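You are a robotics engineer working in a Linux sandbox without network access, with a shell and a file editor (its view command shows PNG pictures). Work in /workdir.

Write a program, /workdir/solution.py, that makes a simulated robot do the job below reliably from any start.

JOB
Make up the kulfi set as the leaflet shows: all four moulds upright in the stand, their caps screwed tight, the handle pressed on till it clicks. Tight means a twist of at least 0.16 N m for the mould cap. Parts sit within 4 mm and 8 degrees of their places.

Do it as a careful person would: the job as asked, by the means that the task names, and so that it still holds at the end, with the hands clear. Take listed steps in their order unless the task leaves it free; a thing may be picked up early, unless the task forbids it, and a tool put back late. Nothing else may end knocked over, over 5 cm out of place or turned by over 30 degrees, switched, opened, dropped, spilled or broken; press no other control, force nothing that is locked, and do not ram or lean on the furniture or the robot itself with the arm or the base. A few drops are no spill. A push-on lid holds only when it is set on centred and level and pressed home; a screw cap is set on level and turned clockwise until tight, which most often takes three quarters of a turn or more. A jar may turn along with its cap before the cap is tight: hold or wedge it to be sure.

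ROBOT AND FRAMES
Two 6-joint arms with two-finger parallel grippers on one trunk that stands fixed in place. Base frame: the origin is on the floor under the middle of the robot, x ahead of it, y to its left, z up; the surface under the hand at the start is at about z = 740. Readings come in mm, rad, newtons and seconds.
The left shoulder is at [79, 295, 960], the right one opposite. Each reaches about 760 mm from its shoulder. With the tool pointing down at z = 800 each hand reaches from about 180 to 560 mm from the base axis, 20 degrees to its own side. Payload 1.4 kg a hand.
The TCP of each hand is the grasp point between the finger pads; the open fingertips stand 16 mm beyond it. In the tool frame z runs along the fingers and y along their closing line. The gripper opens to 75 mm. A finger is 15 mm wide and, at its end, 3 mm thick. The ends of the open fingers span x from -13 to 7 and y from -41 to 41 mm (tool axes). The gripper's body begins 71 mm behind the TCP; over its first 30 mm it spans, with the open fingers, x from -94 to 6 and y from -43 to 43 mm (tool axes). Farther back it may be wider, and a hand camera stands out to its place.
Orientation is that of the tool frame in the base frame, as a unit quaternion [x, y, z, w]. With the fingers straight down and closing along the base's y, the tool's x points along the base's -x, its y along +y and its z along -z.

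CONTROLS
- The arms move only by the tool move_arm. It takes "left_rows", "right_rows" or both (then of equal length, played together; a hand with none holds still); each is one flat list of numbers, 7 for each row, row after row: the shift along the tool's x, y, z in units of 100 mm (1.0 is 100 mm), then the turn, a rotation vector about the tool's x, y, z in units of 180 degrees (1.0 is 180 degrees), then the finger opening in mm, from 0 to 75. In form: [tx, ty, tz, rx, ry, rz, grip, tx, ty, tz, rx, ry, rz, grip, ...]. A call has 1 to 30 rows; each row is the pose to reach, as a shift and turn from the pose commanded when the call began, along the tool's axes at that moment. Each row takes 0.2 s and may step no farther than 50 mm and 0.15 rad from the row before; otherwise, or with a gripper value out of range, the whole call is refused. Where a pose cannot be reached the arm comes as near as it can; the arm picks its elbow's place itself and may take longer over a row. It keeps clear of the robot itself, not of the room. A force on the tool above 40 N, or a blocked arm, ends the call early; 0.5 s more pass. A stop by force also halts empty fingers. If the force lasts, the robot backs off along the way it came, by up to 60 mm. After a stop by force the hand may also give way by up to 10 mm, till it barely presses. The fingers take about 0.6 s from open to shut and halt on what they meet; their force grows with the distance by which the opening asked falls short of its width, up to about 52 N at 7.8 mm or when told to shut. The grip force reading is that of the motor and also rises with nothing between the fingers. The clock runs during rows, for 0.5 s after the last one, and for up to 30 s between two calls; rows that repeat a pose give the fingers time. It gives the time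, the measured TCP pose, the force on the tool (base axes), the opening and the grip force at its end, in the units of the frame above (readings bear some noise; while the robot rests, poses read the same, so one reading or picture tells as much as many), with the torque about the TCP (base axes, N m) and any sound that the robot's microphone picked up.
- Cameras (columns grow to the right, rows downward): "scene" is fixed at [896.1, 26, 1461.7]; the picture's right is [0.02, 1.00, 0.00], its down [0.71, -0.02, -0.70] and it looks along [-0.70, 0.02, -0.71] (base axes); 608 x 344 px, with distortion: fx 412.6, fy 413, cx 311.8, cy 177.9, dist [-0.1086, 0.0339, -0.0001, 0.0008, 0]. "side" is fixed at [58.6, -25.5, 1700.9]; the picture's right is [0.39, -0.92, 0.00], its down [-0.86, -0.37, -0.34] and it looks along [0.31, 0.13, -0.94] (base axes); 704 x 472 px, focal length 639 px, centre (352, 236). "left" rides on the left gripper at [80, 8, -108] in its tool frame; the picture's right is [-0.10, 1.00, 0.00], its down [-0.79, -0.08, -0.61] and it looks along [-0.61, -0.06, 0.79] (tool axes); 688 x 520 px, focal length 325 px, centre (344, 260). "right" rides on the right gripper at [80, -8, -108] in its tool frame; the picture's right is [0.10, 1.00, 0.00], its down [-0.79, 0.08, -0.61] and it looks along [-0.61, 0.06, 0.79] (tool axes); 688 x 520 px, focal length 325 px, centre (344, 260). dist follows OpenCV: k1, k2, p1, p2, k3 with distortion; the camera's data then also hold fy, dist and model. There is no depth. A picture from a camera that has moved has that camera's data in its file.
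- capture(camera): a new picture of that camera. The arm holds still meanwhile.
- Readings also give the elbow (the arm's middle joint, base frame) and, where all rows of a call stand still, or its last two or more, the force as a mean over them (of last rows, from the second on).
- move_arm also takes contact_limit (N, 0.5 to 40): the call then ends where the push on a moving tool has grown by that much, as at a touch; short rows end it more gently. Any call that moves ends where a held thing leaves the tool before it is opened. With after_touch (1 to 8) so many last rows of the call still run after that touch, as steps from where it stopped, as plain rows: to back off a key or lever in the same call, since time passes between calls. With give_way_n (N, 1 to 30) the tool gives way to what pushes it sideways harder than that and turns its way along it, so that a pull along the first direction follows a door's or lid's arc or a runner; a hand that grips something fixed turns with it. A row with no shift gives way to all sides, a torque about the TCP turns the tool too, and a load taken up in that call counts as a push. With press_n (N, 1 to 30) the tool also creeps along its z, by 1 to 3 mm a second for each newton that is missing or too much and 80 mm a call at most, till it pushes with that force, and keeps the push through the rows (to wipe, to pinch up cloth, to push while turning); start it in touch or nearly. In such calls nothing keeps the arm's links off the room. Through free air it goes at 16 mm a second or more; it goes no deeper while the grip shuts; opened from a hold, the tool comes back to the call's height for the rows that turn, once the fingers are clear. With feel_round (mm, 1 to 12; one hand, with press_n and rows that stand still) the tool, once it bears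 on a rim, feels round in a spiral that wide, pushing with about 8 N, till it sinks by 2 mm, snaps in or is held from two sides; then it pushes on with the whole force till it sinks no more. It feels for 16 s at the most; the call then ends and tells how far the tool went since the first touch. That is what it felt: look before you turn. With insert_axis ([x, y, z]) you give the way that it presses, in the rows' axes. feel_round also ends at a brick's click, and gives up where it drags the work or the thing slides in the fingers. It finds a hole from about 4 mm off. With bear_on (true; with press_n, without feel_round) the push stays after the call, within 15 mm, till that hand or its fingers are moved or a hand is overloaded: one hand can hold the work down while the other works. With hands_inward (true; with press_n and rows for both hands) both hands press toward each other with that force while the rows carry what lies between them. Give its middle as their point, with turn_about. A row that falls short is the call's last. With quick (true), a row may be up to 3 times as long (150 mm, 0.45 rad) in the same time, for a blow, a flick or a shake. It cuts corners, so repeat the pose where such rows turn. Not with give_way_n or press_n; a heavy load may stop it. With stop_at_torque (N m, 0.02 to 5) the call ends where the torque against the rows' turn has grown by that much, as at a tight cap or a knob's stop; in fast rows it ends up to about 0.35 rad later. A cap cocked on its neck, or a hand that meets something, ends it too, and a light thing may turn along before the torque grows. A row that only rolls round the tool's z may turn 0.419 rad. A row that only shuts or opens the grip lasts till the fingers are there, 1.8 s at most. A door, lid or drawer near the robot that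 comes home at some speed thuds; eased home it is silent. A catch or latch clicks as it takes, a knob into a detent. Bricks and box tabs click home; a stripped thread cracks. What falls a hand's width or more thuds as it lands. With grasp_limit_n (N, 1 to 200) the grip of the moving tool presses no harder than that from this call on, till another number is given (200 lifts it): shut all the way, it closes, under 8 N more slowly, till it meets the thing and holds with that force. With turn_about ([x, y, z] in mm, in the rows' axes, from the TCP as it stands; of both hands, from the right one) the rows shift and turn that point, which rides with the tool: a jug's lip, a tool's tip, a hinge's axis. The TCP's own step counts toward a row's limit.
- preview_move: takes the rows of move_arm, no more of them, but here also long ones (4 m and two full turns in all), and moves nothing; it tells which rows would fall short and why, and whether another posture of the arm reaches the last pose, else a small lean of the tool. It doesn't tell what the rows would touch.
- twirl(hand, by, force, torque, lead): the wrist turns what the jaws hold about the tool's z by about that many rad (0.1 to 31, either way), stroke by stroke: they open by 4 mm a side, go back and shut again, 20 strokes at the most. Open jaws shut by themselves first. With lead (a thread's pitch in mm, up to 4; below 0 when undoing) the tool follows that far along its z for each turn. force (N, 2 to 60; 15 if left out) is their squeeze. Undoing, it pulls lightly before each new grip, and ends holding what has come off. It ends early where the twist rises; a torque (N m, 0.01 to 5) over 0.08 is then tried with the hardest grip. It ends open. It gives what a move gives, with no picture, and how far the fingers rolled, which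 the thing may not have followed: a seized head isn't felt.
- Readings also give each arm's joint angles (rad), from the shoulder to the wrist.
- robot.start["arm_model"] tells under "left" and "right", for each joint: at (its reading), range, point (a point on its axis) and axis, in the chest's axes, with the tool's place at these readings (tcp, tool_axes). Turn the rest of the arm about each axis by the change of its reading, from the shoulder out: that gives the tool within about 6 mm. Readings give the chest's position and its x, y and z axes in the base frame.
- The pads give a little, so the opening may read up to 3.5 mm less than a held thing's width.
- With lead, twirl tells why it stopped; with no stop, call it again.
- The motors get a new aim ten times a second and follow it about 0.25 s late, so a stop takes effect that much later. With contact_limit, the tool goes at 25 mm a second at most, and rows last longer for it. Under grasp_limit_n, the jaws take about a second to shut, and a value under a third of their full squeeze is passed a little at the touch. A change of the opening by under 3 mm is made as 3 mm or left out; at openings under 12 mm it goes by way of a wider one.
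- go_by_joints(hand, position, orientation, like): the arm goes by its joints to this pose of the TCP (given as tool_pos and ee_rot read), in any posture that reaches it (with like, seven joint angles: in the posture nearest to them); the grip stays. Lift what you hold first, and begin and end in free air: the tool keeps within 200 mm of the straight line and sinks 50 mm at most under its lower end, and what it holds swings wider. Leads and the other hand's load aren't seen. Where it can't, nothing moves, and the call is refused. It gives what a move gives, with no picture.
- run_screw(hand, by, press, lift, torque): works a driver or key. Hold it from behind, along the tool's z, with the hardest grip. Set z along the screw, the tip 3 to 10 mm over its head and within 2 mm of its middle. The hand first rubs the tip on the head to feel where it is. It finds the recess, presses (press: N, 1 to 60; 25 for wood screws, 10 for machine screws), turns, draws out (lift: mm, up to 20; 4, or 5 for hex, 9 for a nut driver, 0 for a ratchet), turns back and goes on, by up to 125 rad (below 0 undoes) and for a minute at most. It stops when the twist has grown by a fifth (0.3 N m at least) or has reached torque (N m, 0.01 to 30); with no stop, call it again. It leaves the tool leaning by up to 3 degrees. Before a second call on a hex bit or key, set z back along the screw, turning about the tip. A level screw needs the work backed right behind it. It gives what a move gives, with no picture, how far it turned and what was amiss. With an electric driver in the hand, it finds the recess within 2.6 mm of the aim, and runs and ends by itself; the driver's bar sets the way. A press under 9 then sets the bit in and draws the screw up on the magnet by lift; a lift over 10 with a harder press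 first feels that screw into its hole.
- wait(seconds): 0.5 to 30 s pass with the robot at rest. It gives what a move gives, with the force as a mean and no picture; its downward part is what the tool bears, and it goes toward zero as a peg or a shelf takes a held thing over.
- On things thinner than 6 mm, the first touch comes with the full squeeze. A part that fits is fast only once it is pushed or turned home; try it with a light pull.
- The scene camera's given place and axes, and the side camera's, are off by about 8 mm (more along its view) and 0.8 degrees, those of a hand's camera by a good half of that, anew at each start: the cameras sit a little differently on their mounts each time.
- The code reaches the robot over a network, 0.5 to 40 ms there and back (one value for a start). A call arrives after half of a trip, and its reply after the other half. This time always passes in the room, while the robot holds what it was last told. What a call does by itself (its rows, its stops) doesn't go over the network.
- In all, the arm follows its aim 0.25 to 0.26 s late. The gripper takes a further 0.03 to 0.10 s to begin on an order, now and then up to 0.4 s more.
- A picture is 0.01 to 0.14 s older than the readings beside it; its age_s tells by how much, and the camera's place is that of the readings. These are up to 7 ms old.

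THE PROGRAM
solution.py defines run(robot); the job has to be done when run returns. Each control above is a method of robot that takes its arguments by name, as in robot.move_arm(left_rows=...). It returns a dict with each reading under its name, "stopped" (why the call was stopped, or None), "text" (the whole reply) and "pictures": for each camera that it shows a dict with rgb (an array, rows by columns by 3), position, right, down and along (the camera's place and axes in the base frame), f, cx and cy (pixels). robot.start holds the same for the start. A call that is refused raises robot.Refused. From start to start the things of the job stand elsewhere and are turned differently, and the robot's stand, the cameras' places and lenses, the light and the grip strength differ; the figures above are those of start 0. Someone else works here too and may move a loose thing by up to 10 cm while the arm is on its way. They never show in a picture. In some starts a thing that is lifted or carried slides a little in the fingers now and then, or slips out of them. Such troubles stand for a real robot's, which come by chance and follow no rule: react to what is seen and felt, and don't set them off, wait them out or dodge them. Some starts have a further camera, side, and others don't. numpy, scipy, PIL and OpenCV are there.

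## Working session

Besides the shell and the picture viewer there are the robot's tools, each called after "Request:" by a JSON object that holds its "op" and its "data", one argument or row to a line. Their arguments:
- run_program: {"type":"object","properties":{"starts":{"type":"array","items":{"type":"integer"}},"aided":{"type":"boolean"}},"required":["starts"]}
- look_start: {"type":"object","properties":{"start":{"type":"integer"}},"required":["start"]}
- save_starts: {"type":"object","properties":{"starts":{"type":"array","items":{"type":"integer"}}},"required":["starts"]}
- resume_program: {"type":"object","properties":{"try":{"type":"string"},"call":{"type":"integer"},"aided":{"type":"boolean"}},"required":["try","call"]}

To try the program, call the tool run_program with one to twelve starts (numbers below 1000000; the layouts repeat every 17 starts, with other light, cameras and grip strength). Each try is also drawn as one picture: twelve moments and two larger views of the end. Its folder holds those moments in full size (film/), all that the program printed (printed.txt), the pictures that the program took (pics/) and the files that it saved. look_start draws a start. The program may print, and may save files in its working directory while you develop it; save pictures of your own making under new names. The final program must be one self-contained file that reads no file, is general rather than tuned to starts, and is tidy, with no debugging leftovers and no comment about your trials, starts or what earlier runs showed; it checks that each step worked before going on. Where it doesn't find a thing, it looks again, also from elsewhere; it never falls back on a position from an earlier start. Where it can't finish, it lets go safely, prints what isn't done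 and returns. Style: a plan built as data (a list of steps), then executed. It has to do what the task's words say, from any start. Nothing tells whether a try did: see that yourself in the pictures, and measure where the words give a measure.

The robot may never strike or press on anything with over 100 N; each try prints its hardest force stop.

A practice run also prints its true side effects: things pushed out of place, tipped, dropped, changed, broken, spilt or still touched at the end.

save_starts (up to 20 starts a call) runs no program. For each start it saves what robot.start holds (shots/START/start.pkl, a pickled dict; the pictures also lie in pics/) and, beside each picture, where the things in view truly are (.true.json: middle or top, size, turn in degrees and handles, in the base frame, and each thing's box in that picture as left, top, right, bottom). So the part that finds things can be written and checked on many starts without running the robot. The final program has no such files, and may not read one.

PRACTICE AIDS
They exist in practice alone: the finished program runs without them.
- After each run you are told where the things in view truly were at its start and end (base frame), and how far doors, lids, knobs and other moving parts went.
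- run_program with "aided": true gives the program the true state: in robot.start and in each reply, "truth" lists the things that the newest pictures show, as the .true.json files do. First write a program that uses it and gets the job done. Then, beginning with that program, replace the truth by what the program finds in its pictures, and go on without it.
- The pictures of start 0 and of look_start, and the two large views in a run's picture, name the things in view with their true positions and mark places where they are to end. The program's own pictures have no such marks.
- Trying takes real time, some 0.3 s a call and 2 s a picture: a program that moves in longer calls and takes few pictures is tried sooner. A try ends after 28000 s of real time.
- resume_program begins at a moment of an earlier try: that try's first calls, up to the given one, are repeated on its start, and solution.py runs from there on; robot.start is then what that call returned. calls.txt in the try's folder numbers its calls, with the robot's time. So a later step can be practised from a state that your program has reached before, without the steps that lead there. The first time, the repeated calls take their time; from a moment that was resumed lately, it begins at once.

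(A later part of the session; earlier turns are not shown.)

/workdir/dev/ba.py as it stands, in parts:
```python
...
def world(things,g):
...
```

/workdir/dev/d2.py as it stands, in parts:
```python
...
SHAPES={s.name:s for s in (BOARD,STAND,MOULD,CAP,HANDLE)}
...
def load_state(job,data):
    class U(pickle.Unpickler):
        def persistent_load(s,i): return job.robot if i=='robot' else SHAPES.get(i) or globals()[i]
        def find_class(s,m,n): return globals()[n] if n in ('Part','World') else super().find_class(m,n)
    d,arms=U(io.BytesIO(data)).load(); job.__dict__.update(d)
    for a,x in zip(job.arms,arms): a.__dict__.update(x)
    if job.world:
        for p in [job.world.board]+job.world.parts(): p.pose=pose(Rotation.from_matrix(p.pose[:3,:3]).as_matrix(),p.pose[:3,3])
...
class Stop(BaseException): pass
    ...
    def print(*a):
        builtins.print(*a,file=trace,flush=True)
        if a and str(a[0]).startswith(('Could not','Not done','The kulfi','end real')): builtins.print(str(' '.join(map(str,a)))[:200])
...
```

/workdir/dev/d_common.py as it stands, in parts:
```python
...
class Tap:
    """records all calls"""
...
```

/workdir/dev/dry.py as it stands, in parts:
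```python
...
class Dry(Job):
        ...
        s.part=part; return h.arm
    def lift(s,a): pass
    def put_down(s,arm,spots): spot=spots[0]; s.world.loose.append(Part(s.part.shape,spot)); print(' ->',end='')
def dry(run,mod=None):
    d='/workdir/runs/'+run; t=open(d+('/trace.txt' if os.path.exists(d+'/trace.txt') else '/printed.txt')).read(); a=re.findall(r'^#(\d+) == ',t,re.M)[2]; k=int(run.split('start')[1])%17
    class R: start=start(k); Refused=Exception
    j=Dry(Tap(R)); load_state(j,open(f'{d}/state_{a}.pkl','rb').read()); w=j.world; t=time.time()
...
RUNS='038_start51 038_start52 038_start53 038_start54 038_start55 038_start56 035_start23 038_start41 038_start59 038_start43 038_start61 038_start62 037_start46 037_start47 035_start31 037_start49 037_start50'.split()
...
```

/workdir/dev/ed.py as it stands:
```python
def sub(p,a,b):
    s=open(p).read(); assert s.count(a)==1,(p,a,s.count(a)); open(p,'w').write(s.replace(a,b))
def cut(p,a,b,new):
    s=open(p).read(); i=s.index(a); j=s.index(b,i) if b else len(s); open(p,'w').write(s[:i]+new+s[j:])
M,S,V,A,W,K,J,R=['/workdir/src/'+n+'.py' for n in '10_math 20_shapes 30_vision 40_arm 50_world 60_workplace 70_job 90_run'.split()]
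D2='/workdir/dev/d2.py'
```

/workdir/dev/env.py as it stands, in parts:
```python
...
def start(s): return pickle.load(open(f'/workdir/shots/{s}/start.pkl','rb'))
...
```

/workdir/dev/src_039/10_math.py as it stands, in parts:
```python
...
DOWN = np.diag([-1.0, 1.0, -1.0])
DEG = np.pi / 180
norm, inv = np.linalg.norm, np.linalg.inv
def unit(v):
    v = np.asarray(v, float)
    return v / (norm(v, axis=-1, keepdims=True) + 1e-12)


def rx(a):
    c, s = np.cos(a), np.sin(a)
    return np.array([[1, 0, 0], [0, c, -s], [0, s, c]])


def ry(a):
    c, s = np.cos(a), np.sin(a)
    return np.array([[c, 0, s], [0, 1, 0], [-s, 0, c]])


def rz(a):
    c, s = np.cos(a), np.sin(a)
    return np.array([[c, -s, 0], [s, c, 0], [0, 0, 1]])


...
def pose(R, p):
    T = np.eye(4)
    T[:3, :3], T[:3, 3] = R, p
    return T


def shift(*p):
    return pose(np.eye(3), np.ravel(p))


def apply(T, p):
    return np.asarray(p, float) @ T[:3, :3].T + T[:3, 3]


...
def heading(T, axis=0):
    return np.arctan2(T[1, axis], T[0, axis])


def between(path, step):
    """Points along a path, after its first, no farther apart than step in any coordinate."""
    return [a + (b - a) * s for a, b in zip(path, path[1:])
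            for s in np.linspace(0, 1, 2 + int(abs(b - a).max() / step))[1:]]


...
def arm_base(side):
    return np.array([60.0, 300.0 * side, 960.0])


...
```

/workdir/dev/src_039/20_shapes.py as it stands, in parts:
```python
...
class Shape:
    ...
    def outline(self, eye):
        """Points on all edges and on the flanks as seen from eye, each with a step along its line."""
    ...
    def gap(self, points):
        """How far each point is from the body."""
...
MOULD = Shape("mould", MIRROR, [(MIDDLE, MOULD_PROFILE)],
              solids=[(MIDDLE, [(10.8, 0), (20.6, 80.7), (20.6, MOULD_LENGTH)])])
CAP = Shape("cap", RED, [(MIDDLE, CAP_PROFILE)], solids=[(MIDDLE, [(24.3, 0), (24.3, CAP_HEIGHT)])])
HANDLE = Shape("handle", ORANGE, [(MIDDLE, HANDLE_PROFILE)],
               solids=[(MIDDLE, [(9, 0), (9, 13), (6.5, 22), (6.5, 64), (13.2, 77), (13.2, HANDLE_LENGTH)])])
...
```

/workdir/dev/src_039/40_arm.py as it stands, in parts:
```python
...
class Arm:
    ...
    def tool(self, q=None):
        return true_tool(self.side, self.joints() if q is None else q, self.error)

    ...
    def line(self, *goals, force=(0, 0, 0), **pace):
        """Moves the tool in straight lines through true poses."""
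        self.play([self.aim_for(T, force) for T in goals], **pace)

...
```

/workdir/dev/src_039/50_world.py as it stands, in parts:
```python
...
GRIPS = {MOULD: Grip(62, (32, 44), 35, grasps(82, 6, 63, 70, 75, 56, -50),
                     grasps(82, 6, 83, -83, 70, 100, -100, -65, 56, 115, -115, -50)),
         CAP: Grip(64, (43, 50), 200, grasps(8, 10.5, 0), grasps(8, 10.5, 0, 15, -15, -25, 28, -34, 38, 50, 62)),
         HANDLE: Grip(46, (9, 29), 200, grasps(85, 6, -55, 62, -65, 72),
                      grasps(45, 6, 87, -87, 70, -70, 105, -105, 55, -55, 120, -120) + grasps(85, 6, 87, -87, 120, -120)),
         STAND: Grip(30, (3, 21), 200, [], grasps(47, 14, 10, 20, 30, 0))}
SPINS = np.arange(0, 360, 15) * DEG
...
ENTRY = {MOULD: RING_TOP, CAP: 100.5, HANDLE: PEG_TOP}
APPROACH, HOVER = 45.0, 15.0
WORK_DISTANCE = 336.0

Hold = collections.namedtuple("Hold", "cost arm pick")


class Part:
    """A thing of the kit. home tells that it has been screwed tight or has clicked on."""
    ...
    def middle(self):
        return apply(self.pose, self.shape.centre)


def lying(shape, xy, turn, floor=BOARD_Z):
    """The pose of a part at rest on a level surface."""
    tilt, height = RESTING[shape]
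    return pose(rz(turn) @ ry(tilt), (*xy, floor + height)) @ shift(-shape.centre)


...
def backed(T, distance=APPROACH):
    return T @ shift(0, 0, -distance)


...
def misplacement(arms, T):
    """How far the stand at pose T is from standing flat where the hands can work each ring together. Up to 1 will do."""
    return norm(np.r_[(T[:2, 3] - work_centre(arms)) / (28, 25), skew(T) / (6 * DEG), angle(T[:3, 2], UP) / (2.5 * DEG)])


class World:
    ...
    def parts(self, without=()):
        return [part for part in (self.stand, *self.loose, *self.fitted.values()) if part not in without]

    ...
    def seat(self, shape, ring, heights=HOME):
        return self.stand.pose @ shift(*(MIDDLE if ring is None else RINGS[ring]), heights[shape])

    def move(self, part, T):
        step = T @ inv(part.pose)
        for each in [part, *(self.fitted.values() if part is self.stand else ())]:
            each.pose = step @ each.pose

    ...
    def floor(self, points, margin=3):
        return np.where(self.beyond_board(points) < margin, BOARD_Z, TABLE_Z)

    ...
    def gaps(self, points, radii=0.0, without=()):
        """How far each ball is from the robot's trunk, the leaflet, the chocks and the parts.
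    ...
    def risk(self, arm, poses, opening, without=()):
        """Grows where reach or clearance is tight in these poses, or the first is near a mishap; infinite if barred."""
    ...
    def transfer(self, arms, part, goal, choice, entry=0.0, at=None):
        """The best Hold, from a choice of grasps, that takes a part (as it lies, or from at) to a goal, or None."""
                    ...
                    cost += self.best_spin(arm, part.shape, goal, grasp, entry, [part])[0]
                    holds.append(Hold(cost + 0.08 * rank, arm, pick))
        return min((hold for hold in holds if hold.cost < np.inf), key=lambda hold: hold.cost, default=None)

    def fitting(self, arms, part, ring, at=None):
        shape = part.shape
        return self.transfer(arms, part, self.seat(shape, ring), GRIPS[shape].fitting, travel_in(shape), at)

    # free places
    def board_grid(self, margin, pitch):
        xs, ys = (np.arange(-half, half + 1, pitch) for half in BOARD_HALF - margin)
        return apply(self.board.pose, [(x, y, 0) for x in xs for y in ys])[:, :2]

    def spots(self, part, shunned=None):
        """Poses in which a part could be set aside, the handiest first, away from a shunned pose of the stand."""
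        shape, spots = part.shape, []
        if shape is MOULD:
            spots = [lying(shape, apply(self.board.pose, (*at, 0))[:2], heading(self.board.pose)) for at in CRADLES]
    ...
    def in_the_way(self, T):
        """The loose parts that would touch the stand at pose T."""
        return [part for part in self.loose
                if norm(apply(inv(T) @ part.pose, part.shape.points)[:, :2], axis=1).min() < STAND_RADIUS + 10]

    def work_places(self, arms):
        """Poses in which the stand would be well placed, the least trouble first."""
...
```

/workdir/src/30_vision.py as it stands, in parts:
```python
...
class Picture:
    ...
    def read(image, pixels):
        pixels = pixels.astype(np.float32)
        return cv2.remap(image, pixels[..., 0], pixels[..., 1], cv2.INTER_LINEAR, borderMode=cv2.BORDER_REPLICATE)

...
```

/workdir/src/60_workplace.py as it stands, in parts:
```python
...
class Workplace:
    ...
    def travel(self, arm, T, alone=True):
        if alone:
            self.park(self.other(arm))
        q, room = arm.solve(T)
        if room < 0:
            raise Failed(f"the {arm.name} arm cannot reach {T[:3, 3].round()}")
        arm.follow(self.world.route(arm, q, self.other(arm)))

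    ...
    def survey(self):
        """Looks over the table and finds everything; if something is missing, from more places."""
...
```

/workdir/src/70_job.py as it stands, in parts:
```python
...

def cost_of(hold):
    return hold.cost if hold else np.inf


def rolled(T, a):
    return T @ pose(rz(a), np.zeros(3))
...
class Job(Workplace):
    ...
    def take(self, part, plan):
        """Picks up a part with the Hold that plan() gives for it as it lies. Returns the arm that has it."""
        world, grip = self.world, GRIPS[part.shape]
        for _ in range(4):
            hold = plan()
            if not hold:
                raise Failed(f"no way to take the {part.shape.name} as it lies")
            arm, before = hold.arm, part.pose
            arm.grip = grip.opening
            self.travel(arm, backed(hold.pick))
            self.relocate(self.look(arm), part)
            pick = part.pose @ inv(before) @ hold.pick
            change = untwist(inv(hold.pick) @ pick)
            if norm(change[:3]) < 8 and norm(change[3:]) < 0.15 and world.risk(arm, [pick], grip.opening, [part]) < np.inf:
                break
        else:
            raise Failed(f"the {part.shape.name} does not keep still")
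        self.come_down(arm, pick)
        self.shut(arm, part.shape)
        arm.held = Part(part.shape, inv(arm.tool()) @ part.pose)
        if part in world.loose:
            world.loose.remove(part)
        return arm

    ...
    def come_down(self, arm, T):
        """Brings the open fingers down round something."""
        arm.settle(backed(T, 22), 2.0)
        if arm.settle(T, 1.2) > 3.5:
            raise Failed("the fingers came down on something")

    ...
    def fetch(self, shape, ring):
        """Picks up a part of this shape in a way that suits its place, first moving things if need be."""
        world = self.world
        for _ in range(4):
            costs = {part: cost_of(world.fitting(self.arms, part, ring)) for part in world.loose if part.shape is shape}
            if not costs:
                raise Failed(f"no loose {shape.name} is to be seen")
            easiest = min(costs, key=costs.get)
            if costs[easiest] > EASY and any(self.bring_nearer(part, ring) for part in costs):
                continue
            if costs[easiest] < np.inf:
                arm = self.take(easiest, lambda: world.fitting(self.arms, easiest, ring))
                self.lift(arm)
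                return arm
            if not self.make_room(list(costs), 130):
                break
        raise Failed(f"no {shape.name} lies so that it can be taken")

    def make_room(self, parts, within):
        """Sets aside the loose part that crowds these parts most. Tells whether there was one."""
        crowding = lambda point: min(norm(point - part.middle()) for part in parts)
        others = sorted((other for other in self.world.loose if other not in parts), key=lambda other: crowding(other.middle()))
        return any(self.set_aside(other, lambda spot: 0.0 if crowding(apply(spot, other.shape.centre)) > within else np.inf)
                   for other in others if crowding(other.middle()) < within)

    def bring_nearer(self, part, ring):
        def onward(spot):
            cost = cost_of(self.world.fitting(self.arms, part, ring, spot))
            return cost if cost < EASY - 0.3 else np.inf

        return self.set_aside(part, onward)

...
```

```bash
cd /workdir && cat > dev/stress.py <<'E'
# planner on random landings of a dropped part.  stress.py SHAPE SEED0 SEED1
exec(open('/workdir/dev/dry.py').read().split("if __name__")[0])
import io
def setup(seed,shape):
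    rng=np.random.default_rng(seed); k=seed%17; run=RUNS[k]
    d='/workdir/runs/'+run; t=open(d+('/trace.txt' if os.path.exists(d+'/trace.txt') else '/printed.txt')).read(); a=re.findall(r'^#(\d+) == ',t,re.M)[2]
    class R: start=start(k); Refused=Exception
    j=Dry(Tap(R)); load_state(j,open(f'{d}/state_{a}.pkl','rb').read()); w=j.world; w.mishaps=[]
    if misplacement(j.arms,w.stand.pose)>=1:
        pl=w.work_places(j.arms)[0]
        for p in w.in_the_way(pl): p.pose=w.spots(p,pl)[0]
        w.move(w.stand,pl)
    rings=sorted(range(4),key=lambda r:-norm(w.seat(MOULD,r)[:3,3]-arm_base(1)))
    order=[(MOULD,r) for r in rings]+[(CAP,r) for r in range(4)]+[(HANDLE,None)]
    n={MOULD:rng.integers(4),CAP:4+rng.integers(4),HANDLE:8}[shape]
    nxt=lambda sh: min((p for p in w.loose if p.shape is sh),key=lambda p:p.middle()[0])
    for sh,r in order[:n]: w.loose.remove(nxt(sh)); w.fitted[sh,r]=Part(sh,w.seat(sh,r))
    p=nxt(shape); a,b=p.middle()[:2],w.seat(*order[n])[:2,3]
    for _ in range(100):
        xy=a+(b-a)*rng.uniform(0,1)+rng.normal(0,25,2); turn=rng.normal(0,.25) if rng.uniform()<.6 else rng.uniform(-3.14,3.14)
        best=None
        for r in range(0,120,3):
            for ang in rng.permutation(16)*np.pi/8:
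                c=xy+r*np.array([np.cos(ang),np.sin(ang)]); T=lying(shape,c,turn,w.floor(np.r_[c,0]))
                sk=apply(T,shape.points[::3]); fl=apply(T,shape.outline(np.array([1e3,0,0]))[0][::2])
                if w.gaps(np.vstack([sk,fl]),without=[p]).min()>-1: best=T; break
            if best is not None: break
        if best is not None: break
    p.pose=best
    return j,p,[o for o in order[n:] if o[0] is shape]
if __name__=='__main__':
    shape=SHAPES[sys.argv[1]]
    for seed in (range(int(sys.argv[2]),int(sys.argv[3])) if len(sys.argv)==4 and ',' not in sys.argv[2] else eval(sys.argv[2])):
        j,p,todo=setup(seed,shape); w=j.world; t=time.time(); sk=apply(p.pose,shape.points)
        near=[(o.shape.name,round(o.shape.gap(apply(inv(o.pose),sk)).min())) for o in w.parts([p]) if o.shape.gap(apply(inv(o.pose),sk)).min()<20]
        print(seed,len(todo),p.middle(),round(heading(p.pose,2)/DEG),near,end=' ')
        try:
            for sh,r in todo: j.fetch(sh,r); w.fitted[sh,r]=Part(sh,w.seat(sh,r)); print(end=';')
        except Failed as e: print('  FAILED',end='')
        print(' t',round(time.time()-t),flush=True)
E
(timeout 560 python3 dev/stress.py mould 0 40 > /tmp/s1.txt 2>&1 & timeout 560 python3 dev/stress.py mould 40 80 > /tmp/s2.txt 2>&1; wait); cat /tmp/s1.txt /tmp/s2.txt | cut -c1-220
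```

```text
0 1 [435.  245.2 768.3] 149 []  m l50 0.6; t 0
1 3 [441.8 103.4 768.3] 6 [('stand', 0)]  m l75 0.8; m l100 0.2 -> m l70 0.2; m l100 0.2 -> m l70 0.3; t 6
2 1 [403.1 127.1 768.3] 82 [('stand', 1)]  m l63 0.2; t 1
3 1 [428.6 219.1 768.3] -3 []  m l83 0.0 -> m l63 0.1; t 2
4 2 [485.9 184.5 768.3] -44 [('handle', 7)]  m l100 0.2 -> m l75 0.3; m l83 0.2 -> m l70 0.7; t 5
5 2 [390.5  84.6 768.3] 2 [('stand', -1), ('mould', 8)]  m l100 0.2 -> m l75 0.3; c r15 0.7 ->  FAILED t 11
6 3 [316.7 162.8 768.3] -61 [('cap', -1)]  m l75 1.1; m l100 0.2 -> m l70 0.2; m l100 0.2 -> m l70 0.3; t 8
7 1 [362.7  90.3 768.3] -14 [('stand', -1)]   FAILED t 0
8 2 [340.1 -51.9 768.3] -39 [('stand', -1)]  m l83 0.0 -> m l63 0.0; c r0 0.4 -> c l0 0.1 ->  FAILED t 16
9 3 [331.3 239.2 768.3] 149 []  m l83 0.3 -> m l50 0.6; m l100 0.2 -> m l70 0.1; m l100 0.2 -> m l70 0.2; t 13
10 1 [356.8 207.1 768.3] 2 []  m l75 0.4; t 1
11 4 [422.7  84.3 768.3] -8 [('stand', 1)]  m l70 0.2; m l100 0.3 -> m l70 0.1; m l100 0.3 -> m l70 0.1;  FAILED t 6
12 2 [383.1 -76.2 768.3] -17 [('stand', 0), ('cap', 9)]  m l100 0.2 -> m l75 0.3; c r28 1.0 -> c r0 0.1 ->  FAILED t 19
13 1 [409.3  79.3 768.3] 6 [('stand', -1), ('mould', 9)]   FAILED t 0
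14 4 [373.   86.7 768.3] 17 [('stand', 4)]  m l75 0.3; m l70 0.5; m l100 0.2 -> m l75 0.3; m l100 0.2 -> m l75 0.4; t 6
15 1 [353.9  86.6 768.3] -8 [('stand', -1)]  h l87 0.3 ->  FAILED t 1
16 2 [393.2  93.6 768.3] -172 [('stand', 0)]  m l83 0.0 -> m l63 0.0;  FAILED t 1
17 2 [411.7 166.7 768.3] 0 []  m l75 0.3; m l83 0.0 -> m l63 0.1; t 2
18 1 [423.5 114.3 768.3] 23 [('stand', 0)]  m l70 0.5; t 1
19 2 [371.1 -75.8 768.3] -21 [('stand', 0)]  m l100 0.2 -> m l70 0.1; c r0 0.0 -> c r15 0.4 ->  FAILED t 10
20 1 [435.8 183.3 768.3] -7 []  m l83 0.0 -> m l63 0.1; t 2
21 3 [375.6 191.  768.3] 173 [('cap', 0)]  m l83 1.9 -> m r75 0.3; m l100 0.2 -> m l75 0.3; m l100 0.2 -> m l70 0.7; t 15
22 1 [467.5 254.7 768.3] -23 []  m l75 1.2; t 0
23 4 [445.4  53.2 768.3] 127 [('stand', 0), ('handle', 11)]  m l75 1.1; m l100 0.2 -> m l70 0.2; m l100 0.2 -> m l70 0.2; h l87 1.1 ->  FAILED t 12
24 3 [354.1 174.3 768.3] -3 []  m l70 0.2; m l100 0.2 -> m l70 0.1; m l100 0.2 -> m l70 0.2; t 7
25 2 [420.8 237.8 768.3] 13 []  m l75 1.3; m l83 0.0 -> m l63 0.1; t 3
26 1 [484.4 332.2 768.3] 17 []  m l83 0.2 -> m l70 0.2; t 3
27 4 [327.6 179.3 768.3] 104 [('mould', 4), ('mould', 4)]  m l50 1.0; m l63 0.0; m l83 0.0 -> m l63 0.0; m l83 0.0 -> m l63 0.1; t 5
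28 2 [391.8 -87.6 768.3] 13 [('stand', 0), ('cap', 2), ('mould', 10)]  m l100 0.3 -> m l70 0.1; c r28 1.8 -> c r0 0.1 ->  FAILED t 25
29 1 [439.2 151.1 768.3] -3 []  m l75 1.2; t 0
30 4 [334.3  97.8 768.3] 132 [('stand', -1)]  m l63 0.0; m l50 0.6; m l83 0.0 -> m l63 0.0; m l83 0.0 -> m l63 0.1; t 5
31 2 [537.2 155.1 768.3] -166 []  m l50 1.0; m l100 0.2 -> m l75 0.4; t 3
32 1 [417.  178.8 768.3] 170 []  m l50 0.6; t 0
33 1 [377.4 119.6 768.3] 14 []  m l75 1.2; t 0
34 4 [519.6   7.  756.3] -3 [('stand', -1)]  m l63 0.0; m l100 2.5 -> m l63 0.0; m l83 0.0 -> m l63 0.0; m l83 0.0 -> m l63 0.1; t 15
35 4 [444.4 207.5 768.3] 0 []  m l70 0.1; m l75 0.5; m l100 0.2 -> m l70 0.2; m l100 0.2 -> m l70 0.3; t 7
36 3 [345.5 157.1 768.3] 4 []  m l70 0.2; m l100 0.2 -> m l70 0.1; m l100 0.2 -> m l63 0.2; t 5
37 4 [356.5 115.3 768.3] 8 []  m l63 0.0; m l70 0.1; m l83 0.0 -> m l63 0.0; m l83 0.0 -> m l63 0.1; t 4
38 4 [427.  256.3 768.3] -166 [('handle', 5), ('mould', 15), ('mould', 18)]  m l100 0.2 -> m l75 0.3; m l100 0.2 -> m l75 0.3; c l0 0.1 ->  FAILED t 6
39 1 [446.9 153.  768.3] 5 [('cap', 17)]  m l75 0.8; t 0
40 2 [383.8 101.9 768.3] 152 [('stand', 0), ('cap', 1), ('mould', 19)]  m r63 0.7; m l100 0.2 -> m l70 0.3; t 5
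41 2 [386.1 111.7 768.3] -54 [('stand', -1)]  m l100 0.2 -> m l70 0.1; m l100 0.8 -> m l70 0.2; t 8
42 4 [383.6 216.3 768.3] -19 [('handle', 9)]  m l63 0.0; m l70 0.1; m l83 0.0 -> m l63 0.0; m l83 0.0 -> m l63 0.1; t 6
43 2 [465.4 257.5 768.3] 14 []  m l75 0.8; m l100 0.2 -> m l70 0.2; t 4
44 2 [382.7 281.6 768.3] 8 [('mould', 2)]   FAILED t 0
45 1 [421.4 146.5 768.3] 4 []  m l75 0.6; t 1
46 2 [512.3 197.  768.3] -149 []  m l50 0.7; m l100 0.2 -> m l75 0.4; t 3
47 4 [354.6 -39.5 768.3] -64 [('stand', -1)]  m l63 0.0; m r83 2.1 -> m l63 0.1; m l83 0.0 -> m l63 0.0; m l83 0.0 -> m l63 0.1; t 16
48 4 [426.5 122.4 768.3] 131 [('stand', 14), ('mould', 6)]  m l70 0.9; m l50 0.6; m l100 0.2 -> m l75 0.3; m l100 0.2 -> m l75 0.4; t 7
49 4 [410.9  92.  768.3] -175 [('stand', 0), ('handle', 13)]  m l70 0.2; m l100 0.2 -> m l70 0.1; m l100 0.2 -> m l70 0.1; h l87 0.3 ->  FAILED t 8
50 1 [370.5  84.1 768.3] -3 [('stand', -1), ('mould', 9)]   FAILED t 0
51 3 [347.7 264.1 768.3] -102 [('mould', 19)]  m l63 0.1; m l83 0.0 -> m l63 0.0; m l83 0.0 -> m l63 0.1; t 4
52 1 [432.4 183.7 768.3] 10 [('handle', 13)]  m l70 0.9; t 0
53 1 [396.2  80.7 768.3] 7 [('stand', 0), ('mould', 14)]   FAILED t 0
54 3 [401.1 204.7 768.3] 19 []  m l70 0.2; m l83 0.0 -> m l63 0.0; m l83 0.0 -> m l63 0.1; t 5
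55 1 [373.9 117.1 768.3] 1 [('stand', 12), ('cap', 20)]  m l70 0.6; t 1
56 3 [444.7 270.4 768.3] 21 [('mould', 11), ('mould', 4)]  m l100 0.2 -> m l75 0.3; m l100 0.2 -> m l70 0.3; m l75 0.5; t 7
57 4 [421.1 182.8 768.3] 5 [('cap', 16), ('handle', 17)]  m l75 1.1; m l75 1.1; m l100 0.2 -> m l70 0.2; m l100 0.2 -> m l70 0.3; t 8
58 2 [285.8 -56.4 768.3] -129 [('stand', -1)]  m l100 0.2 -> m l70 0.1; m l115 1.1 -> m l70 0.2; t 11
59 1 [432.1  97.9 768.3] -8 [('stand', 11)]   FAILED t 0
60 4 [368.7 334.8 768.3] 18 [('mould', 0)]  m l70 0.5; m l70 0.1; m l100 0.2 -> m l70 0.1; m l100 0.2 -> m l70 0.2; t 8
61 3 [371.5  83.3 768.3] -16 [('stand', -1)]  m l83 0.0 -> m l63 0.0; m l83 0.0 -> m l63 0.0;  FAILED t 4
62 3 [422.3  79.1 768.3] 153 [('stand', 0)]  m l50 1.1; m l100 0.3 -> m l70 0.1; m l100 0.3 -> m l70 0.3; t 6
63 3 [389.7  85.8 768.3] 15 [('stand', 0)]  m l100 0.2 -> m l75 0.3; m l100 0.2 -> m l75 0.3;  FAILED t 6
64 2 [368.3  89.8 768.3] -149 [('stand', 7)]  m l83 0.0 -> m l63 0.0;  FAILED t 2
65 4 [451.9  77.6 768.3] -11 [('stand', 0)]  m l75 0.3; m l100 0.6 -> m l75 0.3; m l100 0.2 -> m l75 0.3; m l100 0.2 -> m l75 0.4; t 13
66 1 [383.2 106.1 768.3] -143 [('stand', -1)]  h l87 0.3 ->  FAILED t 2
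67 1 [374.7 188.9 768.3] 12 []  m l75 0.9; t 0
68 3 [460.3 114.4 768.3] 69 [('stand', 0)]  m l70 0.3; m l83 0.0 -> m l63 0.0; m l83 0.0 -> m l63 0.1; t 4
69 4 [484.7 136.9 768.3] 15 []  m l70 0.1; m l75 1.1; m l100 0.2 -> m l70 0.2; m l100 0.2 -> m l70 0.3; t 6
70 2 [414.5  84.9 768.3] -15 [('stand', -1), ('mould', 8)]  m l100 0.2 -> m l70 0.1;  FAILED t 3
71 1 [393.  156.1 768.3] 7 []  m l75 0.4; t 1
72 1 [549.  253.6 768.3] -68 []  m l75 1.5; t 0
73 1 [472.9 248.4 768.3] -28 []  m l75 1.2; t 0
74 4 [411.8 129.2 768.3] -5 [('cap', 11), ('handle', -1)]  m l75 1.1; m l100 0.8 -> m l70 0.2; m l100 0.2 -> m l70 0.2; m l100 0.2 -> m l70 0.3; t 15
75 2 [476.1 171.1 768.3] 90 []  m l50 0.8; m l100 0.2 -> m l70 0.2; t 4
76 2 [375.8 -73.3 768.3] -22 [('stand', 0), ('cap', 4)]  m l100 1.9 -> m l63 0.0; m l83 0.0 -> m l63 0.1; t 11
77 4 [461.  107.3 768.3] -2 [('stand', 18)]  m l70 0.1; m l100 0.2 -> m l70 0.1; m l100 0.2 -> m l70 0.1; m l100 0.2 -> m l70 0.2; t 8
78 2 [323.9 -85.3 768.3] -5 [('stand', 0)]  m l83 0.0 -> m l63 0.0; c r15 0.5 ->  FAILED t 12
79 4 [366.6 190.  768.3] 0 [('mould', 5)]  m l83 0.7 -> m l70 0.7; m l100 0.8 -> m l70 0.7;  FAILED t 14
```

```bash
cd /workdir && python3 - <<'E'
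exec(open('dev/ed.py').read())
sub(W,'''Hold = collections.namedtuple("Hold", "cost arm pick")
''','''Hold = collections.namedtuple("Hold", "cost arm pick")
Shove = collections.namedtuple("Shove", "cost arm start step")
''')
sub(W,'''def lying(shape, xy''','''def cost_of(hold):
    return hold.cost if hold else np.inf


def lying(shape, xy''')
sub(J,'''def cost_of(hold):
    return hold.cost if hold else np.inf


''','')
sub(W,'''    # free places
''','''    def shoves(self, arms, part):
        """The ways to push a part with the flat of the shut fingers, past everything, to where it can be taken."""
        shape, middle = part.shape, part.middle()
        skin = apply(part.pose, shape.points[::3])
        for turn in heading(part.pose, 2) + SPINS[::2 if shape is CAP else 6]:
            way = rz(turn)[:, 0]
            behind = middle + way * (((skin - middle) @ way).min() - RUN_UP)
            behind[2] = max(self.floor(behind, 15), self.floor(middle)) + 21
            starts = [pose(rz(turn + side * np.pi / 2) @ ry(lean * DEG) @ DOWN, behind) for side in (1, -1) for lean in (0, 25, -25)]
            for distance in range(15, 121, 15):
                moved, end = skin + distance * way, shift(distance * way) @ part.pose
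                if min(self.gaps(moved, without=[part]).min(), (moved[:, 2] - self.floor(moved)).min()) < -7:
                    break
                step = (distance + RUN_UP - 4) * way
                cost = distance / 60 + cost_of(self.transfer(arms, part, end, GRIPS[shape].carrying, at=end))
                for arm, T in itertools.product(arms, starts if cost < np.inf else []):
                    path = [shift(s * step) @ T for s in np.linspace(0, 1, 7)]
                    yield Shove(cost + self.risk(arm, [T, backed(T)], 0) + self.risk(arm, path, 0, [part]), arm, T, step)

    # free places
''')
sub(W,"APPROACH, HOVER = 45.0, 15.0","APPROACH, HOVER, RUN_UP = 45.0, 15.0, 16.0")
sub(J,'''            if not self.make_room(list(costs), 130):
                break''','''            if not (self.make_room(list(costs), 130) or any(map(self.shove, costs))):
                break''')
sub(J,'''    def bring_nearer(self''','''    def shove(self, part):
        """Pushes a part that is too hemmed in to be taken, no farther than it goes lightly. Tells whether there was a way."""
        shove = min(self.world.shoves(self.arms, part), key=cost_of, default=None)
        if cost_of(shove) == np.inf:
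            return False
        arm = shove.arm
        arm.grip = 0.0
        self.travel(arm, backed(shove.start))
        self.come_down(arm, shove.start)
        for step in between([np.zeros(3), shove.step], 12):
            arm.line(shift(step) @ shove.start, mm=6)
            if norm((arm.tool() - shove.start)[:3, 3] - step) > 10:
                break
        arm.line(backed(arm.tool()), mm=15)
        self.survey()
        return True

    def bring_nearer(self''')
sub('/workdir/dev/dry.py','''    def lift(s,a): pass''','''    def lift(s,a): pass
    def shove(s,part):
        t=time.time(); v=min(s.world.shoves(s.arms,part),key=cost_of,default=None)
        if cost_of(v)==np.inf: print(' noshove',end=''); return False
        print(' SHOVE',v.arm.name[0],v.step[:2].round(),'%.1f'%v.cost,'(%ds)'%(time.time()-t),end=''); part.pose=shift(v.step-(RUN_UP-4)*unit(v.step))@part.pose; return True''')
E
F=$(cat /tmp/s1.txt /tmp/s2.txt | grep FAILED | cut -d' ' -f1); A=$(echo $F | cut -d' ' -f1-13 | tr ' ' ','); B=$(echo $F | cut -d' ' -f14- | tr ' ' ','); echo $A $B
(timeout 560 python3 dev/stress.py mould $A > /tmp/t1.txt 2>&1 & timeout 560 python3 dev/stress.py mould $B > /tmp/t2.txt 2>&1; wait); cat /tmp/t1.txt /tmp/t2.txt | cut -c1-240
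```

```text
5,7,8,11,12,13,15,16,19,23,28,38,44 49,50,53,59,61,63,64,66,70,78,79
5 2 [390.5  84.6 768.3] 2 [('stand', -1), ('mould', 8)]  m l100 0.2 -> m l75 0.3; c r15 0.7 -> noshove  FAILED t 14
7 1 [362.7  90.3 768.3] -14 [('stand', -1)]  SHOVE l [-99.  25.] 4.3 (3s) m l75 0.7; t 5
8 2 [340.1 -51.9 768.3] -39 [('stand', -1)]  m l83 0.0 -> m l63 0.0; c r0 0.4 -> c l0 0.1 -> SHOVE l [ 21. -17.] 1.3 (6s) m r63 1.5; t 27
11 4 [422.7  84.3 768.3] -8 [('stand', 1)]  m l70 0.2; m l100 0.3 -> m l70 0.1; m l100 0.3 -> m l70 0.1; SHOVE l [57. -7.] 2.3 (4s) m l100 0.3 -> m l70 0.3; t 16
12 2 [383.1 -76.2 768.3] -17 [('stand', 0), ('cap', 9)]  m l100 0.2 -> m l75 0.3; c r28 1.0 -> c r0 0.1 -> SHOVE l [ 40. -12.] 3.2 (2s) m r63 1.0; t 21
13 1 [409.3  79.3 768.3] 6 [('stand', -1), ('mould', 9)]  noshove  FAILED t 2
15 1 [353.9  86.6 768.3] -8 [('stand', -1)]  h l87 0.3 -> SHOVE l [-86.  11.] 5.1 (2s) m l75 1.2; t 4
16 2 [393.2  93.6 768.3] -172 [('stand', 0)]  m l83 0.0 -> m l63 0.0; SHOVE l [27.  4.] 4.0 (4s) m l65 1.7 -> m l63 0.4; t 18
19 2 [371.1 -75.8 768.3] -21 [('stand', 0)]  m l100 0.2 -> m l70 0.1; c r0 0.0 -> c r15 0.4 -> noshove  FAILED t 14
23 4 [445.4  53.2 768.3] 127 [('stand', 0), ('handle', 11)]  m l75 1.1; m l100 0.2 -> m l70 0.2; m l100 0.2 -> m l70 0.2; h l87 1.1 -> noshove  FAILED t 11
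28 2 [391.8 -87.6 768.3] 13 [('stand', 0), ('cap', 2), ('mould', 10)]  m l100 0.3 -> m l70 0.1; c r28 1.8 -> c r0 0.1 -> SHOVE r [99. 23.] 2.3 (5s) m r100 0.4 ->  FAILED t 31
38 4 [427.  256.3 768.3] -166 [('handle', 5), ('mould', 15), ('mould', 18)]  m l100 0.2 -> m l75 0.3; m l100 0.2 -> m l75 0.3; c l0 0.1 -> SHOVE l [-41. -10.] 3.1 (2s) m l50 0.6; m l75 0.4; t 9
44 2 [382.7 281.6 768.3] 8 [('mould', 2)]  SHOVE l [42.  6.] 0.7 (4s) m l100 0.4 -> m l63 0.1; m l83 0.0 -> m l63 0.1; t 12
49 4 [410.9  92.  768.3] -175 [('stand', 0), ('handle', 13)]  m l70 0.2; m l100 0.2 -> m l70 0.1; m l100 0.2 -> m l70 0.1; h l87 0.3 -> SHOVE l [-72.  -6.] 4.6 (4s) m l65 1.1 -> m l63 0.2; t 19
50 1 [370.5  84.1 768.3] -3 [('stand', -1), ('mould', 9)]  SHOVE l [-132.    6.] 4.6 (5s) m l75 0.9; t 6
53 1 [396.2  80.7 768.3] 7 [('stand', 0), ('mould', 14)]  SHOVE r [42.  5.] 3.1 (4s) m l83 0.2 -> m l63 0.2; t 8
59 1 [432.1  97.9 768.3] -8 [('stand', 11)]  SHOVE l [-131.   19.] 2.9 (6s) m l100 0.3 -> m l63 0.1; t 10
61 3 [371.5  83.3 768.3] -16 [('stand', -1)]  m l83 0.0 -> m l63 0.0; m l83 0.0 -> m l63 0.0; SHOVE l [-98.  28.] 4.2 (4s) m l83 0.3 -> m l63 0.1; t 10
63 3 [389.7  85.8 768.3] 15 [('stand', 0)]  m l100 0.2 -> m l75 0.3; m l100 0.2 -> m l75 0.3; SHOVE r [41. 11.] 2.3 (2s) m l70 0.7; t 8
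64 2 [368.3  89.8 768.3] -149 [('stand', 7)]  m l83 0.0 -> m l63 0.0; SHOVE l [-36. -21.] 0.9 (6s) m l70 0.4; t 9
66 1 [383.2 106.1 768.3] -143 [('stand', -1)]  h l87 0.3 -> SHOVE r [34. 25.] 0.8 (5s) m r50 1.1; t 8
70 2 [414.5  84.9 768.3] -15 [('stand', -1), ('mould', 8)]  m l100 0.2 -> m l70 0.1; SHOVE l [ 70. -19.] 2.2 (3s) m l100 0.3 -> m l63 0.2; t 8
78 2 [323.9 -85.3 768.3] -5 [('stand', 0)]  m l83 0.0 -> m l63 0.0; c r15 0.5 -> noshove  FAILED t 11
79 4 [366.6 190.  768.3] 0 [('mould', 5)]  m l83 0.7 -> m l70 0.7; m l100 0.8 -> m l70 0.7; SHOVE l [27.  0.] 0.3 (4s) m l70 0.2; m l70 0.3; t 19
```

```bash
cd /workdir && cat > /tmp/a.py <<'E'
exec(open('/workdir/dev/stress.py').read().split("\nif __name__")[0])
for seed in (5,13,19,23,78):
    j,part,todo=setup(seed,MOULD); self=w=j.world; arms=j.arms
    w.loose=[p for p in w.loose if p is part or norm(p.middle()-part.middle())>130]
    shape, middle = part.shape, part.middle(); print(seed,middle,'board',w.board.pose[:2,3],'stand',w.stand.pose[:2,3],list(k[1] for k in w.fitted))
    skin = apply(part.pose, shape.points[::3])
    for turn in heading(part.pose, 2) + SPINS[::6]:
        way = rz(turn)[:, 0]
        behind = middle + way * (((skin - middle) @ way).min() - RUN_UP)
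        behind[2] = max(self.floor(behind, 15), self.floor(middle)) + 21
        starts = [pose(rz(turn + side * np.pi / 2) @ ry(lean * DEG) @ DOWN, behind) for side in (1, -1) for lean in (0, 25, -25)]
        print('  ',way[:2],'path',np.array([self.gaps(skin+d*way,without=[part]).min() for d in range(15,121,15)]),'take',np.array([cost_of(self.transfer(arms, part, shift(d*way)@part.pose, GRIPS[shape].carrying, at=shift(d*way)@part.pose)) for d in range(15,121,30)]),
          'start',np.array([self.risk(a,[T,backed(T)],0) for a in arms for T in starts]))
E
python3 /tmp/a.py
```

```text
5 [390.5  84.6 768.3] board [463.9  61.7] stand [402.3   7.1] [3, 0]
   [1. 0.] path [-1.6 -1.3 -1.3 -1.3 -1.3 -0.6  5.7 12.8] take [inf 4.  0.8 0.3] start [inf inf inf 0.4 inf 0.  0.1 inf 0.  inf inf inf]
   [-0.  1.] path [ 5.3 14.8 28.4 41.8 50.  35.4 20.9  8. ] take [4.9 0.  0.  0. ] start [inf inf inf inf inf inf inf inf inf inf inf inf]
   [-1. -0.] path [-0.5 -0.5 -0.5 -3.7 -2.9  1.9 13.1 22.8] take [inf inf inf 1.5] start [inf inf inf inf 0.4 inf inf inf inf inf inf inf]
   [ 0. -1.] path [-15.8 -13.9 -11.  -17.9  -6.9 -14.4 -15.1 -13.4] take [inf inf inf inf] start [0.1 inf 0.  inf inf inf inf inf 0.  inf inf inf]
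13 [409.3  79.3 768.3] board [364.2   4.7] stand [414.8   3.3] [3, 0, 2]
   [1.  0.1] path [-0.9 -0.9 -0.8 -0.8 -0.8  3.5  2.6  1.4] take [inf 4.1 2.7 2.3] start [inf inf inf inf inf 0.5 0.4 inf inf inf inf inf]
   [-0.1  1. ] path [ 7.  17.1 26.4 13.2  4.2  0.5  3.6  5.2] take [4.6 0.  0.  0. ] start [inf inf inf inf inf inf inf inf inf inf inf inf]
   [-1.  -0.1] path [-1.4 -1.4 -1.4 -5.9 -7.8 -6.1  3.7 14.7] take [inf inf inf inf] start [inf inf inf inf 0.7 inf inf inf inf inf inf inf]
   [ 0.1 -1. ] path [-14.2 -14.6 -10.1 -18.2  -9.1 -14.1 -15.9 -16. ] take [inf inf inf inf] start [0.  inf 0.  inf inf inf inf inf 0.1 inf inf inf]
19 [371.1 -75.8 768.3] board [365.   54.4] stand [393.   -0.8] [3, 0]
   [ 0.9 -0.4] path [-3.5 -1.3  0.1  0.1  0.1  5.4  8.7  6.8] take [inf 0.1 0.3 0.5] start [inf inf inf 0.  inf 0.4 1.  inf 0.  inf inf inf]
   [0.4 0.9] path [ -2.5 -14.1 -12.4 -11.5 -16.9 -14.7 -14.9  -9. ] take [inf inf inf inf] start [inf inf inf inf inf 0.  inf 0.6 inf 0.  0.5 0. ]
   [-0.9  0.4] path [ -1.1  -1.4  -4.5 -13.8 -12.5  -5.6   5.1  11.9] take [2.5 inf inf 1.1] start [inf inf inf inf inf inf inf inf inf inf inf inf]
   [-0.4 -0.9] path [ 9.3 19.4 32.5 22.1 12.8 13.6 13.   6.7] take [0.5 0.1 0.  0.4] start [inf inf inf inf inf inf inf inf inf inf inf inf]
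23 [445.4  53.2 768.3] board [414.8  54. ] stand [389.    1.2] []
   [-0.6  0.8] path [ 0.1 -0.4 -9.6 -5.   0.1 -5.5 -5.8 -5.8] take [1.  0.1 0.1 2.8] start [inf inf inf inf inf 0.6 inf inf inf inf inf 0. ]
   [-0.8 -0.6] path [ -1.4  -1.4  -3.6 -17.4 -11.4 -11.2 -19.2  -5. ] take [1.6 inf inf inf] start [inf inf  0. inf inf inf inf inf inf inf inf inf]
   [ 0.6 -0.8] path [ -5.3 -18.8 -17.7  -9.9  -1.3   1.6   3.2  10.3] take [inf inf 0.9 1.3] start [0.  0.8 0.  0.9 inf inf inf inf 0.  inf inf inf]
   [0.8 0.6] path [ 8.4 18.5 31.5 44.1 33.5 22.8 12.2  7.7] take [inf 0.4 0.4 0.4] start [inf inf inf inf inf inf inf inf inf inf inf inf]
78 [323.9 -85.3 768.3] board [313.9  54.6] stand [388.4  -3.3] [3, 0]
   [ 1.  -0.1] path [1.5 1.6 1.6 3.  4.4 0.4 0.1 0.7] take [inf inf inf inf] start [inf inf inf 0.  inf 0.  0.  0.1 0.  inf inf inf]
   [0.1 1. ] path [ -7.7 -12.6  -6.4 -17.4 -17.9 -12.1 -20.1 -14. ] take [inf inf inf inf] start [inf inf inf inf inf 0.5 inf inf inf 0.  0.5 1.2]
   [-1.   0.1] path [ 2.4  5.1  8.3  9.4 21.5 26.8 16.1  4.6] take [inf inf 0.2 0.1] start [inf inf inf inf inf inf inf inf inf inf inf inf]
   [-0.1 -1. ] path [10.  22.4 36.3 35.2 22.  10.7  1.9 -1.5] take [1.3 0.  0.  0.6] start [inf inf inf inf inf inf inf inf inf inf inf inf]
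```

```bash
cd /workdir && python3 - <<'E'
exec(open('dev/ed.py').read())
cut(W,'    def shoves(','    # free places','''    def shoves(self, arms, part):
        """The ways to push a part with the shut fingertips, past everything, to where it can be taken."""
        shape, middle = part.shape, part.middle()
        skin = apply(part.pose, shape.points)
        for turn in heading(part.pose, 2) + SPINS[::2]:
            way = rz(turn)[:, 0]
            behind = skin[skin @ way < (skin @ way).min() + 4].mean(0) - RUN_UP * way
            behind[2] = max(self.floor(behind, 15), self.floor(middle)) + 21
            starts = [(self.risk(arm, [T, backed(T)], 0), arm, T) for arm in arms for roll in SPINS[::6] for lean in (0, 20, -20, 40, -40)
                      for T in [pose(rz(turn) @ rx(lean * DEG) @ rz(roll) @ DOWN, behind)]]
            starts = sorted((start for start in starts if start[0] < np.inf), key=lambda start: start[0])[:8]
            for distance in range(15, 121, 15) if starts else []:
                moved, end = skin[::3] + distance * way, shift(distance * way) @ part.pose
                if min(self.gaps(moved, without=[part]).min(), (moved[:, 2] - self.floor(moved)).min()) < -7:
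                    break
                step, askance = (distance + RUN_UP) * way, abs(np.cross(way, behind - middle)[2])
                cost = distance / 80 + askance / 50 + cost_of(self.transfer(arms, part, end, GRIPS[shape].carrying, at=end))
                for risk, arm, T in starts if cost < np.inf else []:
                    path = [shift(s * step) @ T for s in np.linspace(0, 1, 7)]
                    yield Shove(cost + risk + self.risk(arm, path, 0, [part]), arm, T, step)

''')
E
(timeout 560 python3 dev/stress.py mould 5,7,8,11,12,13,15,16,19,23,28,38 > /tmp/t1.txt 2>&1 & timeout 560 python3 dev/stress.py mould 44,49,50,53,59,61,63,64,66,70,78,79 > /tmp/t2.txt 2>&1; wait); cat /tmp/t1.txt /tmp/t2.txt | cut -c1-240
```

```text
5 2 [390.5  84.6 768.3] 2 [('stand', -1), ('mould', 8)]  m l100 0.2 -> m l75 0.3; c r15 0.7 -> SHOVE r [52. 32.] 2.2 (4s) m l75 0.8; t 15
7 1 [362.7  90.3 768.3] -14 [('stand', -1)]  SHOVE l [63. 65.] 1.7 (5s) m l75 1.1; t 6
8 2 [340.1 -51.9 768.3] -39 [('stand', -1)]  m l83 0.0 -> m l63 0.0; c r0 0.4 -> c l0 0.1 -> SHOVE r [ 22. -57.] 1.1 (10s) m r63 0.2; t 25
11 4 [422.7  84.3 768.3] -8 [('stand', 1)]  m l70 0.2; m l100 0.3 -> m l70 0.1; m l100 0.3 -> m l70 0.1; SHOVE l [-84.  65.] 2.0 (4s) m l70 0.3; t 9
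12 2 [383.1 -76.2 768.3] -17 [('stand', 0), ('cap', 9)]  m l100 0.2 -> m l75 0.3; c r28 1.0 -> c r0 0.1 -> SHOVE r [-45. -10.] 1.8 (4s) m r63 0.7; t 15
13 1 [409.3  79.3 768.3] 6 [('stand', -1), ('mould', 9)]  SHOVE r [37. 27.] 7.0 (3s) m l83 0.4 -> m l63 0.1; t 5
15 1 [353.9  86.6 768.3] -8 [('stand', -1)]  h l87 0.3 -> SHOVE l [55. 72.] 1.7 (4s) m l75 0.6; t 6
16 2 [393.2  93.6 768.3] -172 [('stand', 0)]  m l83 0.0 -> m l63 0.0; SHOVE l [-105.  -15.] 1.8 (4s) m r83 0.9 -> m l63 0.1; t 8
19 2 [371.1 -75.8 768.3] -21 [('stand', 0)]  m l100 0.2 -> m l70 0.1; c r0 0.0 -> c r15 0.4 -> SHOVE r [-45.  -7.] 2.8 (4s) m r63 1.2; t 10
23 4 [445.4  53.2 768.3] 127 [('stand', 0), ('handle', 11)]  m l75 1.1; m l100 0.2 -> m l70 0.2; m l100 0.2 -> m l70 0.2; h l87 1.1 -> SHOVE l [-25. -19.] 2.9 (4s) m r83 1.9 -> m l50 0.6; t 16
28 2 [391.8 -87.6 768.3] 13 [('stand', 0), ('cap', 2), ('mould', 10)]  m l100 0.3 -> m l70 0.1; c r28 1.8 -> c r0 0.1 -> SHOVE r [ 32. -33.] 1.6 (5s) m r83 0.3 ->  FAILED t 21
38 4 [427.  256.3 768.3] -166 [('handle', 5), ('mould', 15), ('mould', 18)]  m l100 0.2 -> m l75 0.3; m l100 0.2 -> m l75 0.3; c l0 0.1 -> SHOVE l [-45. -11.] 0.6 (3s) m l50 0.6; m l75 0.4; t 8
44 2 [382.7 281.6 768.3] 8 [('mould', 2)]  SHOVE l [46.  7.] 0.6 (8s) m l100 0.4 -> m l63 0.1; m l83 0.0 -> m l63 0.1; t 14
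49 4 [410.9  92.  768.3] -175 [('stand', 0), ('handle', 13)]  m l70 0.2; m l100 0.2 -> m l70 0.1; m l100 0.2 -> m l70 0.1; h l87 0.3 -> SHOVE l [-69.  32.] 1.2 (6s) m l83 0.2 -> m l63 0.2; t 16
50 1 [370.5  84.1 768.3] -3 [('stand', -1), ('mould', 9)]  SHOVE r [25. 39.] 2.2 (10s) m l100 0.8 -> m r63 0.2; t 15
53 1 [396.2  80.7 768.3] 7 [('stand', 0), ('mould', 14)]  SHOVE l [-84.  35.] 2.7 (3s) m l70 0.3; t 5
59 1 [432.1  97.9 768.3] -8 [('stand', 11)]  SHOVE l [71. 28.] 2.5 (8s) m l115 1.0 -> m l63 0.2; t 13
61 3 [371.5  83.3 768.3] -16 [('stand', -1)]  m l83 0.0 -> m l63 0.0; m l83 0.0 -> m l63 0.0; SHOVE l [55. 53.] 2.2 (4s) m l100 0.4 -> m l63 0.2; t 10
63 3 [389.7  85.8 768.3] 15 [('stand', 0)]  m l100 0.2 -> m l75 0.3; m l100 0.2 -> m l75 0.3; SHOVE l [-44.  12.] 1.4 (3s) m l70 0.7; t 8
64 2 [368.3  89.8 768.3] -149 [('stand', 7)]  m l83 0.0 -> m l63 0.0; SHOVE l [-40. -23.] 0.8 (10s) m l70 0.4; t 12
66 1 [383.2 106.1 768.3] -143 [('stand', -1)]  h l87 0.3 -> SHOVE l [37. 28.] 0.9 (7s) m r50 1.1; t 9
70 2 [414.5  84.9 768.3] -15 [('stand', -1), ('mould', 8)]  m l100 0.2 -> m l70 0.1; SHOVE l [73. 20.] 1.6 (5s) m l100 0.6 -> m l63 0.2; t 10
78 2 [323.9 -85.3 768.3] -5 [('stand', 0)]  m l83 0.0 -> m l63 0.0; c r15 0.5 -> SHOVE r [ 26. -55.] 1.3 (4s) m r70 1.5; t 11
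79 4 [366.6 190.  768.3] 0 [('mould', 5)]  m l83 0.7 -> m l70 0.7; m l100 0.8 -> m l70 0.7; SHOVE l [31.  0.] 0.2 (6s) m l75 0.3; m l70 0.3; t 15
```

```bash
cd /workdir && python3 - <<'E'
exec(open('dev/ed.py').read())
sub(J,'''        for _ in range(4):
            costs = {part''','''        for _ in range(6):
            costs = {part''')
E
(timeout 560 python3 dev/stress.py cap 0 50 > /tmp/t1.txt 2>&1 & timeout 560 python3 dev/stress.py handle 0 60 > /tmp/t2.txt 2>&1; wait); wc -l /tmp/t?.txt; cat /tmp/t1.txt /tmp/t2.txt | grep -E "FAIL|SHOVE|shove|Error" | cut -c1-240
```

```text
  50 /tmp/t1.txt
  60 /tmp/t2.txt
 110 total
9 1 [463.7  -2.5 760. ] 0 [('stand', -1), ('mould', 9), ('mould', 18)]  noshove  FAILED t 1
11 4 [395.7 -57.9 760. ] 0 [('stand', -1), ('mould', 9), ('mould', 9)]  c r0 0.1 -> c l0 0.5; c r0 0.5; c r0 0.2; noshove  FAILED t 6
18 3 [397.1 -56.1 760. ] 0 [('stand', 0), ('mould', 11), ('mould', 11)]  c r0 0.9; c r28 1.3 -> c r0 0.3; noshove  FAILED t 23
19 3 [323.2   3.  760. ] 0 [('stand', 0), ('mould', 16), ('mould', 10)]  c r0 0.3; c r0 0.2; noshove  FAILED t 3
1 1 [403.7 -67.8 763.5] 6 [('stand', -1), ('mould', 12)]  SHOVE r [-120.  -13.] 4.3 (7s) h l87 3.4 -> h l62 0.5; t 19
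5 1 [380.  -65.7 763.5] 2 [('stand', -1), ('mould', 15)]  SHOVE l [ 40. -65.] 2.2 (4s) h r87 0.3 -> h r72 0.4; t 6
7 1 [370.7 -67.3 763.5] -14 [('stand', -1), ('mould', 11)]  SHOVE l [  33. -116.] 5.3 (7s) h r72 1.0; t 8
12 1 [441.2  75.6 763.5] -17 [('stand', 0)]  SHOVE l [ 87. -27.] 3.3 (4s) h l120 3.3 -> h r72 0.9; t 30
13 1 [416.7 -75.  763.5] 6 [('stand', -1), ('mould', 11)]  SHOVE r [-135.  -13.] 6.0 (5s) h l87 1.4 -> h l62 0.4; t 25
23 1 [454.   51.7 763.5] 127 [('stand', 0), ('mould', 16)]  SHOVE l [ 98. -41.] 4.5 (3s) h r87 2.7 -> h r62 0.4; t 13
28 1 [403.  -77.4 763.5] 13 [('stand', -1), ('mould', 10)]  SHOVE r [-103.  -24.] 3.3 (7s) h l70 2.3 -> h r62 0.4; t 18
33 1 [421.  -87.5 763.5] 14 [('stand', 11)]  SHOVE r [ 73. -21.] 3.9 (8s) h r120 2.1 -> h r72 0.7; t 18
34 1 [484.5 -80.3 763.5] -3 [('stand', -1), ('mould', 16)]  SHOVE r [28. 14.] 6.3 (5s) h r120 2.8 -> h r72 0.5; t 15
37 1 [381.1 -78.2 763.5] 8 [('stand', -1), ('mould', 11)]  SHOVE r [ 46. -60.] 3.4 (4s) h r87 0.4 -> h r62 0.4; t 10
41 1 [329.1 -46.7 763.5] -54 [('stand', 0), ('mould', 15)]  SHOVE r [  8. -76.] 2.5 (14s) h r62 0.4; t 15
44 1 [263.2  17.  763.5] 8 [('stand', 2)]  SHOVE l [-15. 105.] 5.1 (9s) h l62 0.3; t 10
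49 1 [378.1  85.  763.5] -175 [('stand', 0), ('mould', 19)]  SHOVE r [26. 55.] 1.6 (5s) h l87 0.4 -> h l62 0.4; t 7
50 1 [405.1 -81.1 763.5] -3 [('stand', 0)]  noshove  FAILED t 4
52 1 [380.6  85.  763.5] 10 [('stand', -1), ('mould', 20), ('mould', 13)]  SHOVE r [35. 29.] 8.5 (3s) h l72 1.2; t 4
54 1 [458.9 -68.4 763.5] 19 [('stand', -1)]  SHOVE r [58. 19.] 5.5 (4s) h r120 2.0 -> h l62 0.4; t 11
55 1 [393.1  84.5 763.5] 1 [('stand', -1), ('mould', 11), ('mould', 15)]  SHOVE l [-121.   -2.] 5.4 (3s) h r87 3.6 -> h l72 1.1; t 11
59 1 [440.7  80.2 763.5] -8 [('stand', 0), ('mould', 16)]  SHOVE l [-135.   20.] 5.8 (5s) h r87 2.1 -> h r72 0.6; t 21
```

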